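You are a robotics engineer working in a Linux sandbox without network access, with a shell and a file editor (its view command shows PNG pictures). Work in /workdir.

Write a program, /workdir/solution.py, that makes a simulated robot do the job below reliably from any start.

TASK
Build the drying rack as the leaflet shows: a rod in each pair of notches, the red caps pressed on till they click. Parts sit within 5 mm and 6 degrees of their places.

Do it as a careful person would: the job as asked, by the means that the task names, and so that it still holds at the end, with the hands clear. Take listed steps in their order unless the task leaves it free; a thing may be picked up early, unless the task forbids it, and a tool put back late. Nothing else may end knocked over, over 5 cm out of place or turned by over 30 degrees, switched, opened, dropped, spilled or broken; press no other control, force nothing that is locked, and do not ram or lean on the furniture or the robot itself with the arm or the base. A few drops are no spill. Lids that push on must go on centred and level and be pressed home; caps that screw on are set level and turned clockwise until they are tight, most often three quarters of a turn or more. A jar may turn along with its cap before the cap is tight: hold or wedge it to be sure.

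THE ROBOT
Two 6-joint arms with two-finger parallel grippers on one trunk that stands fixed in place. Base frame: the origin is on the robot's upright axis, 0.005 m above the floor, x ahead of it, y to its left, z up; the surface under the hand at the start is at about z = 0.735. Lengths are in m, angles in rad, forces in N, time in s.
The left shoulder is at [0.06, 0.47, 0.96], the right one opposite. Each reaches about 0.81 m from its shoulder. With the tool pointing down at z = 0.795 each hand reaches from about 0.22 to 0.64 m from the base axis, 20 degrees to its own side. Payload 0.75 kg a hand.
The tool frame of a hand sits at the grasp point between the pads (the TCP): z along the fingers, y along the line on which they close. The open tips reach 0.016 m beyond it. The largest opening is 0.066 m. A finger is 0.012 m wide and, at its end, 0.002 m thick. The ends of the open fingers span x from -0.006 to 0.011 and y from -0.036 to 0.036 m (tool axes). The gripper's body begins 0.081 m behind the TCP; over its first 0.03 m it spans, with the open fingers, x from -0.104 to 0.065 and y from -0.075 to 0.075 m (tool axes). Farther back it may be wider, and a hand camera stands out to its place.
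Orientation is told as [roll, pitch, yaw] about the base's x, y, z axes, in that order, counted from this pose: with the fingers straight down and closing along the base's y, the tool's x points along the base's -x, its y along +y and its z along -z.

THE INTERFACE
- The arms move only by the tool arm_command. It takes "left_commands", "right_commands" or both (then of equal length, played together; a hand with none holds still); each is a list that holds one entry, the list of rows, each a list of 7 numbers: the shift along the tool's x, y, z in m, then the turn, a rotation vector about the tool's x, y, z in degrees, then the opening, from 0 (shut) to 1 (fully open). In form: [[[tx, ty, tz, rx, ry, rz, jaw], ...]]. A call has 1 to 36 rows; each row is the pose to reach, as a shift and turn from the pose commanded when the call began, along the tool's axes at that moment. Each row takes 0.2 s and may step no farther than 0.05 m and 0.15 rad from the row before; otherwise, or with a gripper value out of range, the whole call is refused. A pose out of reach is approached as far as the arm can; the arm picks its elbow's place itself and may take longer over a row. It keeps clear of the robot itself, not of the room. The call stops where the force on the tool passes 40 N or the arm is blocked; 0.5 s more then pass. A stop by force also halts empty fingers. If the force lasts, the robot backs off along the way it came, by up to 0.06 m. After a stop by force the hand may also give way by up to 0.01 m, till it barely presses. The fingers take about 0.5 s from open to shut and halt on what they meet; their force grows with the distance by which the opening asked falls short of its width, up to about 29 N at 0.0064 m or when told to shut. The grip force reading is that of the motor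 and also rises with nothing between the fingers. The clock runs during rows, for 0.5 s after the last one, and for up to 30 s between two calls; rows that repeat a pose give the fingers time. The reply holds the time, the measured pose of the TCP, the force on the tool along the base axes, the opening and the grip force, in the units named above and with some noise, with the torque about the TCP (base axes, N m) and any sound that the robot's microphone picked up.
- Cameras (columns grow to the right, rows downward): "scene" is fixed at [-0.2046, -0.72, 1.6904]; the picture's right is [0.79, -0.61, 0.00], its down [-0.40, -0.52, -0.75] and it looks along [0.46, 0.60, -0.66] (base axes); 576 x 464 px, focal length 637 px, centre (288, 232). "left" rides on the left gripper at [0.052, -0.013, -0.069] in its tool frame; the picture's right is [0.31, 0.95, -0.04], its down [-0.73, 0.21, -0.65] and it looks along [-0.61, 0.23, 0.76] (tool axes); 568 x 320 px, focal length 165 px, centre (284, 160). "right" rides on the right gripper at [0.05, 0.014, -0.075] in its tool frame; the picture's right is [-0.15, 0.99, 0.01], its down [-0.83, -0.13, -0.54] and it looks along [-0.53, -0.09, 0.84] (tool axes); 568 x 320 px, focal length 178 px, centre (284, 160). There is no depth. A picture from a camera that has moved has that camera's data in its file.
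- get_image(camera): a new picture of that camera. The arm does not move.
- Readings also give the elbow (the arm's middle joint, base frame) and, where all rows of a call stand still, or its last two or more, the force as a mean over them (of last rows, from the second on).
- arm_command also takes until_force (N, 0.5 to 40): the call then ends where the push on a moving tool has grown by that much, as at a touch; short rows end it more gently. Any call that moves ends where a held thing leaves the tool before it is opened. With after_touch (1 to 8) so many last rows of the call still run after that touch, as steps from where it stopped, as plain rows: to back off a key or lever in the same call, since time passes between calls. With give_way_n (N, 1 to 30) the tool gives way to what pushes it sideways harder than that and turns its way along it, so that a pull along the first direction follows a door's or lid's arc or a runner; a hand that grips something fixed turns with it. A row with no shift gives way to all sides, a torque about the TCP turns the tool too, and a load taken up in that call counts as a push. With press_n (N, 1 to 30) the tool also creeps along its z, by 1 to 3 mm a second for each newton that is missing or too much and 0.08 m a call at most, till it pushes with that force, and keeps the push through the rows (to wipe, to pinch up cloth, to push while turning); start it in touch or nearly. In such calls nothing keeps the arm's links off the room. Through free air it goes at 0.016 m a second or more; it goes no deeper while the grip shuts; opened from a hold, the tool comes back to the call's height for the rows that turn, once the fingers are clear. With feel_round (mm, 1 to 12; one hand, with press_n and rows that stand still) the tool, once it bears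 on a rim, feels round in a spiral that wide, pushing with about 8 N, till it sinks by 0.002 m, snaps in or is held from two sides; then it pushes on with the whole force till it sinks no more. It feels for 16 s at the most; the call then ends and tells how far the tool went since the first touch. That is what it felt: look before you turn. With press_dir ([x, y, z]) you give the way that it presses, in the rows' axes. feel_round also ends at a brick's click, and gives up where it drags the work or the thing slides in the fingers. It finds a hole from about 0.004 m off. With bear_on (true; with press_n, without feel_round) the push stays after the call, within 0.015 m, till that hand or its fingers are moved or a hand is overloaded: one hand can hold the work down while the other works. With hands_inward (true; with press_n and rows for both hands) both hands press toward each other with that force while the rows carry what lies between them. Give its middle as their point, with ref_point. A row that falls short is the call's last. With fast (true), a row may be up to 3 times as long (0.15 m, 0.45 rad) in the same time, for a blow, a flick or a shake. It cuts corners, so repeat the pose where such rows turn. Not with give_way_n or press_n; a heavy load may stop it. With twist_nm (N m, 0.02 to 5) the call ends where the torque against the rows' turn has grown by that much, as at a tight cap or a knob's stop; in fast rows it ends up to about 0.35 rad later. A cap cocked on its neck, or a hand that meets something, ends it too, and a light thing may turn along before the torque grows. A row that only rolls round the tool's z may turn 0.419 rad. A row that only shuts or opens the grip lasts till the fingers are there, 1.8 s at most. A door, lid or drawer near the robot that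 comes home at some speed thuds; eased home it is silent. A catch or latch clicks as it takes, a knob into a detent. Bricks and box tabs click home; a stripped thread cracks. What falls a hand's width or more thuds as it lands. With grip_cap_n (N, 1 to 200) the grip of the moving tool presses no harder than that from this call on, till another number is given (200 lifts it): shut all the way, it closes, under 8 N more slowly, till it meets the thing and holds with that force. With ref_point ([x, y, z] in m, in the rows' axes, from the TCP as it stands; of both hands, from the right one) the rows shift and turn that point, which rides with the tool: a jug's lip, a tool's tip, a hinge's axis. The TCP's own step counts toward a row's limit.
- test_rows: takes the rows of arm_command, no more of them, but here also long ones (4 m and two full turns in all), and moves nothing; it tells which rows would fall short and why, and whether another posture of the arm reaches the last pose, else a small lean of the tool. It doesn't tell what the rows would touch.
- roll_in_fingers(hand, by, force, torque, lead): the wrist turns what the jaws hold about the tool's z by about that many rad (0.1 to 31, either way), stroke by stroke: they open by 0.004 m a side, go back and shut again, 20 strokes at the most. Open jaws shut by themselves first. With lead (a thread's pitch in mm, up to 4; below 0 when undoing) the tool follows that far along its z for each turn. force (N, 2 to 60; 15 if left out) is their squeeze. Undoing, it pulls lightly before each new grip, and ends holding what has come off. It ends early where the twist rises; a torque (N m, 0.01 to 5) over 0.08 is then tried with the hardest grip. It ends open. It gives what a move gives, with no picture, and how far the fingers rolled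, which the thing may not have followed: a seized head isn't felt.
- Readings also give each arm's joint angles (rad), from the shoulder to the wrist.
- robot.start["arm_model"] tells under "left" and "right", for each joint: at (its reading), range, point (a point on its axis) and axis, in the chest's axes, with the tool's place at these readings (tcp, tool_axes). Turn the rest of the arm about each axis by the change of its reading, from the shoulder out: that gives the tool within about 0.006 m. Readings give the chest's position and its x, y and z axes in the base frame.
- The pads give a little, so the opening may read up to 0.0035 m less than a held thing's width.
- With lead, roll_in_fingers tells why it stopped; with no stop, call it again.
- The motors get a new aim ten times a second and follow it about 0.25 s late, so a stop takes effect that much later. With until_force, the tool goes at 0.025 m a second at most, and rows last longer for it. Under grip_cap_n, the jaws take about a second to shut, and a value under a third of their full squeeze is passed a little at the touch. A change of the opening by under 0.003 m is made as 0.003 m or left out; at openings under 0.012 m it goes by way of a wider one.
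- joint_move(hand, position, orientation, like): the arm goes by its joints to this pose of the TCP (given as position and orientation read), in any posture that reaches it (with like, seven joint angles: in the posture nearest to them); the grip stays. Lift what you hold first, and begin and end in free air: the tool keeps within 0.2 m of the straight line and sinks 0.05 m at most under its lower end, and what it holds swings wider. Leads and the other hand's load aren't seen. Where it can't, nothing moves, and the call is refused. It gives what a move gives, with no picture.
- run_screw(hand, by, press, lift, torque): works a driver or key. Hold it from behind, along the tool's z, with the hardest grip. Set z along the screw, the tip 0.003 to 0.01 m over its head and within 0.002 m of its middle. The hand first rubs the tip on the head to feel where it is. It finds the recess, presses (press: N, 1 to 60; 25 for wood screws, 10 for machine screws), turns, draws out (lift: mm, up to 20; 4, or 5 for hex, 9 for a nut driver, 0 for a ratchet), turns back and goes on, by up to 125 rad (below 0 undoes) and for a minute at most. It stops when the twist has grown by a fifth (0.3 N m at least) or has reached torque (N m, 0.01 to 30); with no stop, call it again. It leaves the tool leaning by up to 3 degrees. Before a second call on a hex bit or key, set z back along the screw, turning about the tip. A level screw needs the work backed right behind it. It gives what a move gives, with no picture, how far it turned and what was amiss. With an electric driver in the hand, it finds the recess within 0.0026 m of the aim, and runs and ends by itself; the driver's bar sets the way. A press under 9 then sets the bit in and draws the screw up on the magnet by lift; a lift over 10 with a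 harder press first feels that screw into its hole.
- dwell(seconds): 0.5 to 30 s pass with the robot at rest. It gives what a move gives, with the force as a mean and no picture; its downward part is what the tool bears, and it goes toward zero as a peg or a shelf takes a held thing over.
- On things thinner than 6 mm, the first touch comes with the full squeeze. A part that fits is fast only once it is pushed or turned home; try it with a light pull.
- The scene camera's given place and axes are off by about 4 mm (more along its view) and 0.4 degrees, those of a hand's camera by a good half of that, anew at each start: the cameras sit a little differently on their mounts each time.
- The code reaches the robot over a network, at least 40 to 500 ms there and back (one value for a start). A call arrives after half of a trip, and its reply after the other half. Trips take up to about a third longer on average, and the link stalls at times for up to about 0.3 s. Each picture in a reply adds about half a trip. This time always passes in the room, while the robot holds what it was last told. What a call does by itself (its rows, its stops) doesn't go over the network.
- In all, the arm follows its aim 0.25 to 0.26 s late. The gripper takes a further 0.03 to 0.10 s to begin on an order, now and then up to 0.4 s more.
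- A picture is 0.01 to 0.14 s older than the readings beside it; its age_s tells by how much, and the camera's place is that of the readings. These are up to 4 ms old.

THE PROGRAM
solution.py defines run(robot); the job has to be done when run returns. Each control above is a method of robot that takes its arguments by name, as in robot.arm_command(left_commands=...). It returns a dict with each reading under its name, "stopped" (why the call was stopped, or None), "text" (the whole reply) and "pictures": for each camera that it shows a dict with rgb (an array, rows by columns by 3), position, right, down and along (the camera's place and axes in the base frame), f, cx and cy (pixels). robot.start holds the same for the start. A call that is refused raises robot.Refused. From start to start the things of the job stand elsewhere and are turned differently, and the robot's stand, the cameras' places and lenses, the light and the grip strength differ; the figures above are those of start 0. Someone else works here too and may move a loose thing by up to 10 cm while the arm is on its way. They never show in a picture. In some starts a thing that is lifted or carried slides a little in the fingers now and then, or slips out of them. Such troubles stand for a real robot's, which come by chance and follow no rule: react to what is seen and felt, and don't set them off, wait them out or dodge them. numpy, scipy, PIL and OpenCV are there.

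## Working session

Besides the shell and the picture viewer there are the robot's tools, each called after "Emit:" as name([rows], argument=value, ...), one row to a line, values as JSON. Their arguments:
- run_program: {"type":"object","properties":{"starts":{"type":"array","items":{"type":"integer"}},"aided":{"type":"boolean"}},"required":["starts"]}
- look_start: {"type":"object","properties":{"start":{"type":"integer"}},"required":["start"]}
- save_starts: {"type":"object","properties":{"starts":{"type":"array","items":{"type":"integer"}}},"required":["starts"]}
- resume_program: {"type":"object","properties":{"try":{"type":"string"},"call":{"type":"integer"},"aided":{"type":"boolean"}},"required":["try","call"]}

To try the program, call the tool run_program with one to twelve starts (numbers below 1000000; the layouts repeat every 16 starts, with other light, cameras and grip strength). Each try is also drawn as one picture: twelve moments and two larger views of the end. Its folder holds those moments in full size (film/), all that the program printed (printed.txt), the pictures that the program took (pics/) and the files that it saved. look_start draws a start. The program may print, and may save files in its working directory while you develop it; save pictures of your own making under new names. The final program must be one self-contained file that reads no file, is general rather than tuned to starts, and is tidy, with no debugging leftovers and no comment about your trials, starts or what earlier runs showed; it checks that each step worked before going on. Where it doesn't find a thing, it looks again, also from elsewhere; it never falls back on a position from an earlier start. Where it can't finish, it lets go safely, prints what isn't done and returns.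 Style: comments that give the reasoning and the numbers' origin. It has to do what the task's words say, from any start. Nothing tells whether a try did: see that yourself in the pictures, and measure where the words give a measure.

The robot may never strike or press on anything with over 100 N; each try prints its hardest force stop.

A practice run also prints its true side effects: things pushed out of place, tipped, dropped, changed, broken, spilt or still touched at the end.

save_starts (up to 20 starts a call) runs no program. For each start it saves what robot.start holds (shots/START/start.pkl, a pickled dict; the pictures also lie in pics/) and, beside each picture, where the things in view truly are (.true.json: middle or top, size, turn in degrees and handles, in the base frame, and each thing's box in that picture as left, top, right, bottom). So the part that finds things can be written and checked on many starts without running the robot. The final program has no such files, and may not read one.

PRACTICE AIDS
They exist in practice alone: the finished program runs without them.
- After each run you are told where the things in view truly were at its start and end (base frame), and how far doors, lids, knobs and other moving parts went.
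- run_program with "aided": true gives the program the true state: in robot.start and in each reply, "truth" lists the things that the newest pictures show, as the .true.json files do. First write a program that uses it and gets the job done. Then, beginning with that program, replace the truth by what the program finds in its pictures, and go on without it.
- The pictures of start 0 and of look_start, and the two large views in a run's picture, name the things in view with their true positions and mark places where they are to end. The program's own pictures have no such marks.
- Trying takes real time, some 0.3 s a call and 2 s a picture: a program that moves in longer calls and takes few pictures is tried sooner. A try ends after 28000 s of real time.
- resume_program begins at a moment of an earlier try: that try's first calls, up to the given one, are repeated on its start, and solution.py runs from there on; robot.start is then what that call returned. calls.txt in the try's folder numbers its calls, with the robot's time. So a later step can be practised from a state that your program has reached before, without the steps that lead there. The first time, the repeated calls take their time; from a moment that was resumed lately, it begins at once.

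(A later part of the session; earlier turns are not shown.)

Emit:
run_program(starts=[65,66,69,71,72,74,78,79])

```text
start 65: the program ran to its end; ended at 2025 s after 1352 calls; force stops 0; side effects: none; picture: runs/015_start65/film.png
truly, at the start (base frame, m): drying rack base middle [0.519, 0.03, 0.761], turned -104.0 degrees; wooden rack post middle [0.581, -0.275, 0.759], turned -176.0 degrees; wooden rack post middle [0.544, -0.278, 0.759], turned -176.0 degrees; wooden rack post middle [0.507, -0.281, 0.759], turned -176.0 degrees; wooden rack post middle [0.468, -0.268, 0.759], turned 4.0 degrees; teal notched rail middle [0.389, -0.277, 0.755], turned -174.0 degrees; teal notched rail middle [0.348, -0.29, 0.755], turned -178.0 degrees; wooden drying rod middle [0.418, 0.445, 0.758], turned 95.0 degrees; wooden drying rod middle [0.421, 0.414, 0.758], turned -85.0 degrees; wooden drying rod middle [0.423, 0.383, 0.758], turned -85.0 degrees; wooden drying rod middle [0.426, 0.351, 0.758], turned -85.0 degrees; yellow notched rail middle [0.428, -0.284, 0.755], turned 4.0 degrees; yellow notched rail middle [0.301, -0.306, 0.755], turned 3.0 degrees; wooden drying rod middle [0.428, 0.32, 0.758], turned -85.0 degrees; wooden drying rod middle [0.431, 0.289, 0.758], turned -85.0 degrees; wooden drying rod middle [0.433, 0.257, 0.758], turned -85.0 degrees
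truly, at the end (base frame, m): drying rack base middle [0.519, 0.03, 0.761], turned -104.0 degrees; wooden rack post middle [0.412, -0.069, 0.852], turned -26.0 degrees; wooden rack post middle [0.471, 0.169, 0.852], turned 64.0 degrees; wooden rack post middle [0.567, -0.108, 0.852], turned 65.0 degrees; wooden rack post middle [0.627, 0.13, 0.852], turned 122.0 degrees; teal notched rail middle [0.49, -0.088, 0.855], turned 76.0 degrees; teal notched rail middle [0.549, 0.149, 0.855], turned -104.0 degrees; wooden drying rod middle [0.571, 0.017, 0.864], turned 166.0 degrees; wooden drying rod middle [0.537, 0.027, 0.864], turned -14.0 degrees; wooden drying rod middle [0.502, 0.034, 0.864], turned -14.0 degrees; wooden drying rod middle [0.468, 0.043, 0.864], turned 166.0 degrees; yellow notched rail middle [0.49, -0.088, 0.933], turned -104.0 degrees; yellow notched rail middle [0.549, 0.15, 0.933], turned -104.0 degrees; wooden drying rod middle [0.571, 0.02, 0.942], turned 166.0 degrees; wooden drying rod middle [0.537, 0.027, 0.942], turned -14.0 degrees; wooden drying rod middle [0.502, 0.034, 0.942], turned -14.0 degrees
Trying again: the fingers don't get round the cap
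Trying again: something is in the way of the right hand
Trying again: the fingers don't get round the cap
gave up: None
done 20
calls 1352 t 2024.9 wall 2564 cpu 288 pics 417

start 66: the program ran to its end; ended at 1758 s after 1282 calls; force stops 0; side effects: none; picture: runs/015_start66/film.png
truly, at the start (base frame, m): drying rack base middle [0.399, 0.166, 0.763], turned -66.0 degrees; wooden rack post middle [0.596, -0.067, 0.761], turned -164.0 degrees; wooden rack post middle [0.562, -0.077, 0.761], turned -164.0 degrees; wooden rack post middle [0.527, -0.086, 0.761], turned -164.0 degrees; wooden rack post middle [0.493, -0.096, 0.761], turned -164.0 degrees; teal notched rail middle [0.416, -0.114, 0.757], turned 16.0 degrees; teal notched rail middle [0.342, -0.135, 0.757], turned 16.0 degrees; wooden drying rod middle [0.28, 0.594, 0.76], turned -79.0 degrees; wooden drying rod middle [0.285, 0.565, 0.76], turned -79.0 degrees; wooden drying rod middle [0.291, 0.535, 0.76], turned -79.0 degrees; wooden drying rod middle [0.297, 0.505, 0.76], turned -79.0 degrees; yellow notched rail middle [0.379, -0.125, 0.757], turned 16.0 degrees; yellow notched rail middle [0.453, -0.104, 0.757], turned 16.0 degrees; wooden drying rod middle [0.303, 0.476, 0.76], turned -79.0 degrees; wooden drying rod middle [0.309, 0.446, 0.76], turned -79.0 degrees; wooden drying rod middle [0.315, 0.417, 0.76], turned -79.0 degrees
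truly, at the end (base frame, m): drying rack base middle [0.399, 0.166, 0.763], turned -66.0 degrees; wooden rack post middle [0.281, 0.243, 0.85], turned 47.0 degrees; wooden rack post middle [0.376, 0.027, 0.85], turned 85.0 degrees; wooden rack post middle [0.517, 0.089, 0.85], turned 66.0 degrees; teal notched rail middle [0.352, 0.273, 0.853], turned -66.0 degrees; teal notched rail middle [0.446, 0.058, 0.853], turned -66.0 degrees; wooden drying rod middle [0.415, 0.173, 0.937], turned -156.0 degrees; wooden drying rod middle [0.384, 0.158, 0.862], turned -156.0 degrees; wooden drying rod middle [0.353, 0.145, 0.862], turned -156.0 degrees; wooden drying rod middle [0.445, 0.187, 0.862], turned -156.0 degrees; yellow notched rail middle [0.447, 0.058, 0.928], turned -66.0 degrees; yellow notched rail middle [0.352, 0.274, 0.928], turned -66.0 degrees; wooden drying rod middle [0.415, 0.172, 0.862], turned -156.0 degrees; wooden drying rod middle [0.445, 0.188, 0.937], turned -156.0 degrees; wooden drying rod middle [0.384, 0.159, 0.937], turned -156.0 degrees; wooden drying rod middle [0.353, 0.146, 0.937], turned 24.0 degrees
Trying again: something is in the way of the left hand
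gave up: None
done 20
calls 1282 t 1757.7 wall 2384 cpu 316 pics 409

start 69: the program ran to its end; ended at 1963 s after 1227 calls; force stops 0; side effects: none; picture: runs/015_start69/film.png
truly, at the start (base frame, m): drying rack base middle [0.567, -0.063, 0.768], turned -94.0 degrees; wooden rack post middle [0.619, -0.406, 0.766], turned 163.0 degrees; wooden rack post middle [0.575, -0.397, 0.765], turned 172.0 degrees; wooden rack post middle [0.537, -0.392, 0.765], turned 172.0 degrees; wooden rack post middle [0.499, -0.387, 0.765], turned 172.0 degrees; teal notched rail middle [0.335, -0.362, 0.761], turned 172.0 degrees; teal notched rail middle [0.376, -0.367, 0.761], turned 172.0 degrees; wooden drying rod middle [0.551, 0.377, 0.764], turned 83.0 degrees; wooden drying rod middle [0.547, 0.345, 0.764], turned -97.0 degrees; wooden drying rod middle [0.543, 0.313, 0.764], turned -97.0 degrees; wooden drying rod middle [0.539, 0.282, 0.764], turned -97.0 degrees; yellow notched rail middle [0.457, -0.378, 0.761], turned 172.0 degrees; yellow notched rail middle [0.417, -0.373, 0.761], turned -11.0 degrees; wooden drying rod middle [0.535, 0.25, 0.764], turned -97.0 degrees; wooden drying rod middle [0.531, 0.218, 0.764], turned -97.0 degrees; wooden drying rod middle [0.527, 0.186, 0.764], turned -97.0 degrees
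truly, at the end (base frame, m): drying rack base middle [0.567, -0.063, 0.768], turned -94.0 degrees; wooden rack post middle [0.476, -0.183, 0.861], turned -40.0 degrees; wooden rack post middle [0.494, 0.067, 0.861], turned 9.0 degrees; wooden rack post middle [0.641, -0.194, 0.861], turned 69.0 degrees; wooden rack post middle [0.658, 0.056, 0.861], turned 141.0 degrees; teal notched rail middle [0.576, 0.062, 0.864], turned 86.0 degrees; teal notched rail middle [0.559, -0.189, 0.864], turned 86.0 degrees; wooden drying rod middle [0.622, -0.067, 0.873], turned 176.0 degrees; wooden drying rod middle [0.585, -0.065, 0.873], turned 176.0 degrees; wooden drying rod middle [0.549, -0.061, 0.873], turned 176.0 degrees; wooden drying rod middle [0.513, -0.06, 0.873], turned 176.0 degrees; yellow notched rail middle [0.559, -0.189, 0.945], turned 86.0 degrees; yellow notched rail middle [0.576, 0.062, 0.945], turned 86.0 degrees; wooden drying rod middle [0.622, -0.067, 0.954], turned -4.0 degrees; wooden drying rod middle [0.586, -0.064, 0.954], turned 176.0 degrees; wooden drying rod middle [0.549, -0.062, 0.954], turned -4.0 degrees
Trying again: something is in the way of the right hand
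gave up: None
done 20
calls 1227 t 1962.5 wall 2424 cpu 213 pics 388

start 71: the program did not end by itself; ended at 132 s after 57 calls; force stops 0; side effects: none; picture: runs/015_start71/film.png
truly, at the start (base frame, m): drying rack base middle [0.478, -0.004, 0.755], turned -70.0 degrees; wooden rack post middle [0.698, -0.284, 0.752], turned 2.0 degrees; wooden rack post middle [0.662, -0.285, 0.752], turned 2.0 degrees; wooden rack post middle [0.626, -0.286, 0.752], turned 2.0 degrees; wooden rack post middle [0.589, -0.287, 0.752], turned 2.0 degrees; teal notched rail middle [0.432, -0.289, 0.748], turned -179.0 degrees; teal notched rail middle [0.472, -0.287, 0.748], turned -178.0 degrees; wooden drying rod middle [0.393, 0.407, 0.751], turned 102.0 degrees; wooden drying rod middle [0.4, 0.377, 0.751], turned -78.0 degrees; wooden drying rod middle [0.407, 0.347, 0.751], turned -78.0 degrees; wooden drying rod middle [0.413, 0.317, 0.751], turned -78.0 degrees; yellow notched rail middle [0.55, -0.294, 0.748], turned 179.0 degrees; yellow notched rail middle [0.511, -0.286, 0.748], turned -178.0 degrees; wooden drying rod middle [0.42, 0.287, 0.751], turned -78.0 degrees; wooden drying rod middle [0.426, 0.257, 0.751], turned -78.0 degrees; wooden drying rod middle [0.433, 0.228, 0.751], turned -78.0 degrees
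truly, at the end (base frame, m): drying rack base middle [0.478, -0.004, 0.755], turned -70.0 degrees; wooden rack post middle [0.698, -0.284, 0.752], turned 2.0 degrees; wooden rack post middle [0.662, -0.285, 0.752], turned 2.0 degrees; wooden rack post middle [0.626, -0.286, 0.752], turned 2.0 degrees; wooden rack post middle [0.589, -0.287, 0.752], turned 2.0 degrees; teal notched rail middle [0.432, -0.289, 0.748], turned -179.0 degrees; teal notched rail middle [0.472, -0.287, 0.748], turned -178.0 degrees; wooden drying rod middle [0.393, 0.407, 0.751], turned 102.0 degrees; wooden drying rod middle [0.4, 0.377, 0.751], turned -78.0 degrees; wooden drying rod middle [0.407, 0.347, 0.751], turned -78.0 degrees; wooden drying rod middle [0.413, 0.317, 0.751], turned -78.0 degrees; yellow notched rail middle [0.55, -0.294, 0.748], turned 179.0 degrees; yellow notched rail middle [0.511, -0.286, 0.748], turned -178.0 degrees; wooden drying rod middle [0.42, 0.287, 0.751], turned -78.0 degrees; wooden drying rod middle [0.426, 0.257, 0.751], turned -78.0 degrees; wooden drying rod middle [0.433, 0.228, 0.751], turned -78.0 degrees
Trying again: the pictures of the base don't agree

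start 72: the program ran to its end; ended at 1883 s after 1304 calls; force stops 0; side effects: none; picture: runs/015_start72/film.png
truly, at the start (base frame, m): drying rack base middle [0.561, -0.143, 0.764], turned -122.0 degrees; wooden rack post middle [0.591, -0.473, 0.762], turned 165.0 degrees; wooden rack post middle [0.556, -0.464, 0.762], turned 165.0 degrees; wooden rack post middle [0.521, -0.455, 0.762], turned 165.0 degrees; wooden rack post middle [0.485, -0.446, 0.762], turned 165.0 degrees; teal notched rail middle [0.323, -0.404, 0.758], turned -16.0 degrees; teal notched rail middle [0.37, -0.413, 0.758], turned 165.0 degrees; wooden drying rod middle [0.591, 0.287, 0.761], turned 82.0 degrees; wooden drying rod middle [0.587, 0.257, 0.761], turned -98.0 degrees; wooden drying rod middle [0.583, 0.226, 0.761], turned -98.0 degrees; wooden drying rod middle [0.578, 0.196, 0.761], turned -98.0 degrees; yellow notched rail middle [0.447, -0.433, 0.758], turned -15.0 degrees; yellow notched rail middle [0.409, -0.423, 0.758], turned 165.0 degrees; wooden drying rod middle [0.574, 0.165, 0.761], turned -98.0 degrees; wooden drying rod middle [0.57, 0.135, 0.761], turned -98.0 degrees; wooden drying rod middle [0.566, 0.105, 0.761], turned -98.0 degrees
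truly, at the end (base frame, m): drying rack base middle [0.561, -0.143, 0.764], turned -122.0 degrees; wooden rack post middle [0.432, -0.204, 0.853], turned -50.0 degrees; wooden rack post middle [0.557, 0.0, 0.853], turned 6.0 degrees; wooden rack post middle [0.566, -0.287, 0.853], turned 67.0 degrees; wooden rack post middle [0.691, -0.082, 0.853], turned 1.0 degrees; teal notched rail middle [0.624, -0.041, 0.856], turned -121.0 degrees; teal notched rail middle [0.499, -0.246, 0.856], turned -122.0 degrees; wooden drying rod middle [0.606, -0.17, 0.865], turned 149.0 degrees; wooden drying rod middle [0.575, -0.154, 0.865], turned -31.0 degrees; wooden drying rod middle [0.547, -0.134, 0.865], turned 148.0 degrees; wooden drying rod middle [0.517, -0.117, 0.865], turned 149.0 degrees; yellow notched rail middle [0.499, -0.246, 0.933], turned -122.0 degrees; yellow notched rail middle [0.625, -0.041, 0.933], turned -122.0 degrees; wooden drying rod middle [0.605, -0.171, 0.941], turned -31.0 degrees; wooden drying rod middle [0.577, -0.153, 0.941], turned -31.0 degrees; wooden drying rod middle [0.548, -0.134, 0.941], turned -31.0 degrees
Trying again: something is in the way of the right hand
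Trying again: something is in the way of the right hand
gave up: None
done 20
calls 1304 t 1882.5 wall 2348 cpu 238 pics 401

start 74: the program ran to its end; ended at 1775 s after 1314 calls; force stops 0; side effects: none; picture: runs/015_start74/film.png
truly, at the start (base frame, m): drying rack base middle [0.526, 0.051, 0.753], turned -66.0 degrees; wooden rack post middle [0.699, -0.232, 0.751], turned -161.0 degrees; wooden rack post middle [0.664, -0.244, 0.751], turned -161.0 degrees; wooden rack post middle [0.628, -0.256, 0.751], turned -161.0 degrees; wooden rack post middle [0.593, -0.269, 0.751], turned -161.0 degrees; teal notched rail middle [0.514, -0.293, 0.747], turned -161.0 degrees; teal notched rail middle [0.433, -0.333, 0.747], turned 21.0 degrees; wooden drying rod middle [0.396, 0.453, 0.75], turned 103.0 degrees; wooden drying rod middle [0.404, 0.422, 0.75], turned -77.0 degrees; wooden drying rod middle [0.411, 0.391, 0.75], turned -77.0 degrees; wooden drying rod middle [0.418, 0.36, 0.75], turned -77.0 degrees; yellow notched rail middle [0.476, -0.307, 0.747], turned 19.0 degrees; yellow notched rail middle [0.558, -0.288, 0.747], turned -162.0 degrees; wooden drying rod middle [0.426, 0.329, 0.75], turned -77.0 degrees; wooden drying rod middle [0.433, 0.299, 0.75], turned -77.0 degrees; wooden drying rod middle [0.44, 0.268, 0.75], turned -77.0 degrees
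truly, at the end (base frame, m): drying rack base middle [0.526, 0.051, 0.753], turned -66.0 degrees; wooden rack post middle [0.401, 0.13, 0.845], turned 45.0 degrees; wooden rack post middle [0.502, -0.095, 0.845], turned 71.0 degrees; wooden rack post middle [0.549, 0.196, 0.845], turned -155.0 degrees; wooden rack post middle [0.651, -0.029, 0.845], turned 48.0 degrees; teal notched rail middle [0.476, 0.163, 0.848], turned -66.0 degrees; teal notched rail middle [0.577, -0.063, 0.848], turned -66.0 degrees; wooden drying rod middle [0.575, 0.071, 0.857], turned -156.0 degrees; wooden drying rod middle [0.542, 0.057, 0.857], turned 24.0 degrees; wooden drying rod middle [0.51, 0.042, 0.857], turned -156.0 degrees; wooden drying rod middle [0.477, 0.028, 0.857], turned 24.0 degrees; yellow notched rail middle [0.577, -0.062, 0.927], turned -66.0 degrees; yellow notched rail middle [0.476, 0.163, 0.927], turned 114.0 degrees; wooden drying rod middle [0.575, 0.073, 0.936], turned -156.0 degrees; wooden drying rod middle [0.543, 0.058, 0.936], turned -156.0 degrees; wooden drying rod middle [0.51, 0.044, 0.936], turned 24.0 degrees
Trying again: the fingers don't get round the post
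Trying again: something is in the way of the right hand
Trying again: the fingers don't get round the cap
Trying again: the fingers don't get round the cap
gave up: None
done 20
calls 1314 t 1774.4 wall 2334 cpu 263 pics 405

start 78: the program ran to its end; ended at 2067 s after 1218 calls; force stops 0; side effects: none; picture: runs/015_start78/film.png
truly, at the start (base frame, m): drying rack base middle [0.549, -0.03, 0.765], turned -94.0 degrees; wooden rack post middle [0.621, -0.349, 0.762], turned 174.0 degrees; wooden rack post middle [0.582, -0.345, 0.762], turned 174.0 degrees; wooden rack post middle [0.542, -0.341, 0.762], turned 174.0 degrees; wooden rack post middle [0.503, -0.336, 0.762], turned 174.0 degrees; teal notched rail middle [0.459, -0.328, 0.758], turned 174.0 degrees; teal notched rail middle [0.368, -0.328, 0.758], turned 172.0 degrees; wooden drying rod middle [0.613, 0.403, 0.761], turned 80.0 degrees; wooden drying rod middle [0.607, 0.37, 0.761], turned -100.0 degrees; wooden drying rod middle [0.601, 0.337, 0.761], turned -100.0 degrees; wooden drying rod middle [0.596, 0.304, 0.761], turned -100.0 degrees; yellow notched rail middle [0.331, -0.314, 0.758], turned 174.0 degrees; yellow notched rail middle [0.416, -0.323, 0.758], turned 174.0 degrees; wooden drying rod middle [0.59, 0.271, 0.761], turned -100.0 degrees; wooden drying rod middle [0.584, 0.238, 0.761], turned -100.0 degrees; wooden drying rod middle [0.579, 0.205, 0.761], turned -100.0 degrees
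truly, at the end (base frame, m): drying rack base middle [0.549, -0.03, 0.765], turned -94.0 degrees; wooden rack post middle [0.455, -0.155, 0.862], turned 98.0 degrees; wooden rack post middle [0.472, 0.106, 0.862], turned 22.0 degrees; wooden rack post middle [0.626, -0.166, 0.862], turned -20.0 degrees; wooden rack post middle [0.643, 0.094, 0.862], turned -158.0 degrees; teal notched rail middle [0.54, -0.161, 0.865], turned -94.0 degrees; teal notched rail middle [0.558, 0.1, 0.865], turned 86.0 degrees; wooden drying rod middle [0.568, -0.033, 0.874], turned -4.0 degrees; wooden drying rod middle [0.531, -0.03, 0.874], turned 176.0 degrees; wooden drying rod middle [0.605, -0.035, 0.874], turned 176.0 degrees; wooden drying rod middle [0.606, -0.033, 0.958], turned 176.0 degrees; yellow notched rail middle [0.558, 0.1, 0.948], turned 86.0 degrees; yellow notched rail middle [0.541, -0.161, 0.948], turned 86.0 degrees; wooden drying rod middle [0.493, -0.028, 0.874], turned 176.0 degrees; wooden drying rod middle [0.568, -0.032, 0.958], turned 176.0 degrees; wooden drying rod middle [0.53, -0.029, 0.958], turned -4.0 degrees
Trying again: something is in the way of the right hand
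gave up: None
done 20
calls 1218 t 2065.9 wall 2519 cpu 256 pics 392

start 79: the program ran to its end; ended at 1618 s after 1232 calls; force stops 0; side effects: none; picture: runs/015_start79/film.png
truly, at the start (base frame, m): drying rack base middle [0.504, -0.119, 0.755], turned -110.0 degrees; wooden rack post middle [0.619, -0.394, 0.752], turned -166.0 degrees; wooden rack post middle [0.583, -0.403, 0.752], turned 14.0 degrees; wooden rack post middle [0.548, -0.411, 0.752], turned 14.0 degrees; wooden rack post middle [0.513, -0.42, 0.752], turned 14.0 degrees; teal notched rail middle [0.475, -0.426, 0.749], turned -166.0 degrees; teal notched rail middle [0.355, -0.474, 0.749], turned 14.0 degrees; wooden drying rod middle [0.548, 0.319, 0.751], turned -82.0 degrees; wooden drying rod middle [0.553, 0.289, 0.751], turned -82.0 degrees; wooden drying rod middle [0.557, 0.259, 0.751], turned -82.0 degrees; wooden drying rod middle [0.561, 0.229, 0.751], turned -82.0 degrees; yellow notched rail middle [0.399, -0.445, 0.749], turned 14.0 degrees; yellow notched rail middle [0.437, -0.435, 0.749], turned -166.0 degrees; wooden drying rod middle [0.565, 0.199, 0.751], turned -82.0 degrees; wooden drying rod middle [0.57, 0.169, 0.751], turned -82.0 degrees; wooden drying rod middle [0.574, 0.139, 0.751], turned -82.0 degrees
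truly, at the end (base frame, m): drying rack base middle [0.504, -0.119, 0.755], turned -110.0 degrees; wooden rack post middle [0.39, -0.204, 0.842], turned 99.0 degrees; wooden rack post middle [0.472, 0.018, 0.842], turned 13.0 degrees; wooden rack post middle [0.536, -0.257, 0.842], turned 97.0 degrees; wooden rack post middle [0.618, -0.035, 0.842], turned 71.0 degrees; teal notched rail middle [0.463, -0.231, 0.845], turned 70.0 degrees; teal notched rail middle [0.545, -0.008, 0.845], turned 70.0 degrees; wooden drying rod middle [0.552, -0.137, 0.854], turned 160.0 degrees; wooden drying rod middle [0.52, -0.124, 0.854], turned 160.0 degrees; wooden drying rod middle [0.488, -0.114, 0.854], turned 160.0 degrees; wooden drying rod middle [0.456, -0.101, 0.854], turned 160.0 degrees; yellow notched rail middle [0.544, -0.009, 0.921], turned 70.0 degrees; yellow notched rail middle [0.463, -0.231, 0.921], turned 70.0 degrees; wooden drying rod middle [0.552, -0.137, 0.93], turned 160.0 degrees; wooden drying rod middle [0.52, -0.124, 0.93], turned 160.0 degrees; wooden drying rod middle [0.488, -0.113, 0.93], turned -20.0 degrees
Trying again: the cap isn't where it should be
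gave up: None
done 20
calls 1232 t 1618.0 wall 2151 cpu 249 pics 383
```

```bash
cd /workdir && ls && ls runs/015_start71 && tail -40 runs/015_start71/log.txt && tail -20 runs/015_start71/printed.txt && tail -8 runs/015_start71/calls.txt
```

```text
build.py
col.py
dev
e1.py
ed.py
exp1.py
exp2.py
exp3.py
exp4.py
exp5.py
explib.py
fake.py
fit1.py
fit2.py
fit3.py
fit4.py
fit5.py
geo.py
grip.py
lg
lib.py
mont.py
off.py
ov.py
pics
runs
shots
show.py
solution.py
src
src_old
st.py
start0
t1.py
t_block.py
t_cal.py
t_cap.py
t_close.py
t_drift.py
t_find.py
t_find2.py
t_find3.py
t_find4.py
t_hue.py
t_joint.py
t_plan.py
t_servo.py
t_shape.py
t_sight.py
t_stiff.py
t_took.py
t_top.py
tmp
tr.py
zoom.py
zv.py
calls.txt
film
film.png
log.txt
pics
printed.txt
solution.py
v0001.pkl
v0002.pkl
v0003.pkl
v0004.pkl
v0005.pkl
v0006.pkl
v0007.pkl
v0008.pkl
v0009.pkl
v0010.pkl
v0011.pkl
v0012.pkl
v0013.pkl
v0014.pkl
v0015.pkl
v0016.pkl
v0017.pkl
v0018.pkl
v0019.pkl
v0020.pkl
v0021.pkl
[  26    59]    travel r vantage [50.0 -18.2 87.2] q [0.2 0.8 1.3 1.1 1.4 -0.2] off 1.7
[  27    59]   see v9 right  base0 0.52/1057(5.8,1.0)
[  28    62]    travel r vantage [41.1 -18.0 82.6] q [0.3 0.6 2.1 1.9 1.1 -2.4] off 1.2
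[  29    62]   see v10 right  base0 0.38/1219(0.0,0.0)
[  31    70]    travel r vantage [49.9 -16.5 85.2] q [0.4 0.5 1.8 1.5 0.6 1.2] off 1.8
[  32    70]   see v11 right  base0 0.52/1296(7.4,0.4)
[  33    73]    travel r vantage [57.4 -14.6 83.4] q [0.3 1.0 1.1 1.3 1.1 2.3] off 2.1
[  34    73]   see v12 right  base0 0.50/1122(2.3,0.3)
[  36    81]    travel r vantage [39.0 -9.1 90.0] q [0.9 0.3 1.8 0.0 0.5 0.1] off 2.4
[  37    81]   see v13 right  base0 0.45/1533(0.0,0.0)
[  38    85]    travel r stand_aside [41.7 -47.0 102.2] q [0.0 -0.0 1.7 0.0 1.4 0.1] off 2.0
[  39    85]   see v1 scene  base0 0.96/1102(0.1,0.1)
[  39    85]   see v2 left  base0 0.95/1142(1.2,0.2)
[  39    85]   see v3 left  base0 0.74/1412(1.1,0.3)
[  39    85]   see v4 left  base0 0.83/1507(0.7,0.4)
[  39    85]   see v5 left  base0 0.73/1067(0.5,0.4)
[  39    85]   see v6 left  base0 0.93/1403(1.6,0.3)
[  39    85]   see v7 left  base0 0.93/1146(0.4,0.3)
[  39    85]   see v8 right  base0 0.33/1041(0.0,0.0)
[  39    85]   see v9 right  base0 0.50/1011(0.5,0.3)
[  39    85]   see v10 right  base0 0.36/1212(0.0,0.0)
[  39    85]   see v11 right  base0 0.49/1213(0.5,0.2)
[  39    85]   see v12 right  base0 0.50/1125(1.1,0.4)
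[  39    85]   see v13 right  base0 0.40/1327(0.0,0.0)
[  39    85]   see v14 scene  base0 0.98/661(0.0,0.0)
[  39    85] SETBACK in survey the pictures of the base don't agree
[  40    85]   find v15 base base0[48.2 -0.8 76.6] z[0.0 0.0 1.0] left [] 0.9s
[  42    95]    travel l vantage [40.8 -6.3 84.0] q [-1.3 1.1 0.9 1.2 1.2 2.4] off 3.5
[  43    95]   see v16 left  base0 0.83/1381(13.9,2.5)
[  44    98]    travel l vantage [35.5 -0.8 82.4] q [-1.1 0.6 1.9 2.1 0.4 1.9] off 2.4
[  45    98]   see v17 left  base0 0.79/1444(7.2,0.5)
[  47   106]    travel l vantage [41.6 6.9 89.8] q [-0.9 0.6 1.3 0.0 1.1 0.5] off 1.9
[  48   106]   see v18 left  base0 0.96/1235(6.2,1.3)
[  49   110]    travel l vantage [35.7 -2.3 84.7] q [-1.3 0.8 1.4 1.3 1.1 -2.0] off 1.1
[  50   110]   see v19 left  base0 0.80/1101(3.3,0.3)
[  52   119]    travel l vantage [54.9 13.2 82.7] q [-0.3 0.9 1.3 -1.3 1.0 -2.3] off 1.3
[  53   119]   see v20 left  base0 0.82/1225(2.5,0.2)
[  54   123]    travel l vantage [42.2 11.3 85.5] q [-0.6 0.4 2.0 -1.8 0.5 0.1] off 1.5
[  55   123]   see v21 left  base0 0.84/1237(1.2,0.3)
[  56   127]    travel l stand_aside [40.9 55.8 102.2] q [0.3 -0.0 1.7 -0.0 1.4 0.1] off 0.8
Trying again: the pictures of the base don't agree
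50 110.5 s get_image
51 116.9 s arm_command
52 118.6 s arm_command
53 118.8 s get_image
54 123.1 s arm_command
55 123.3 s get_image
56 127.0 s arm_command
57 131.5 s arm_command
```

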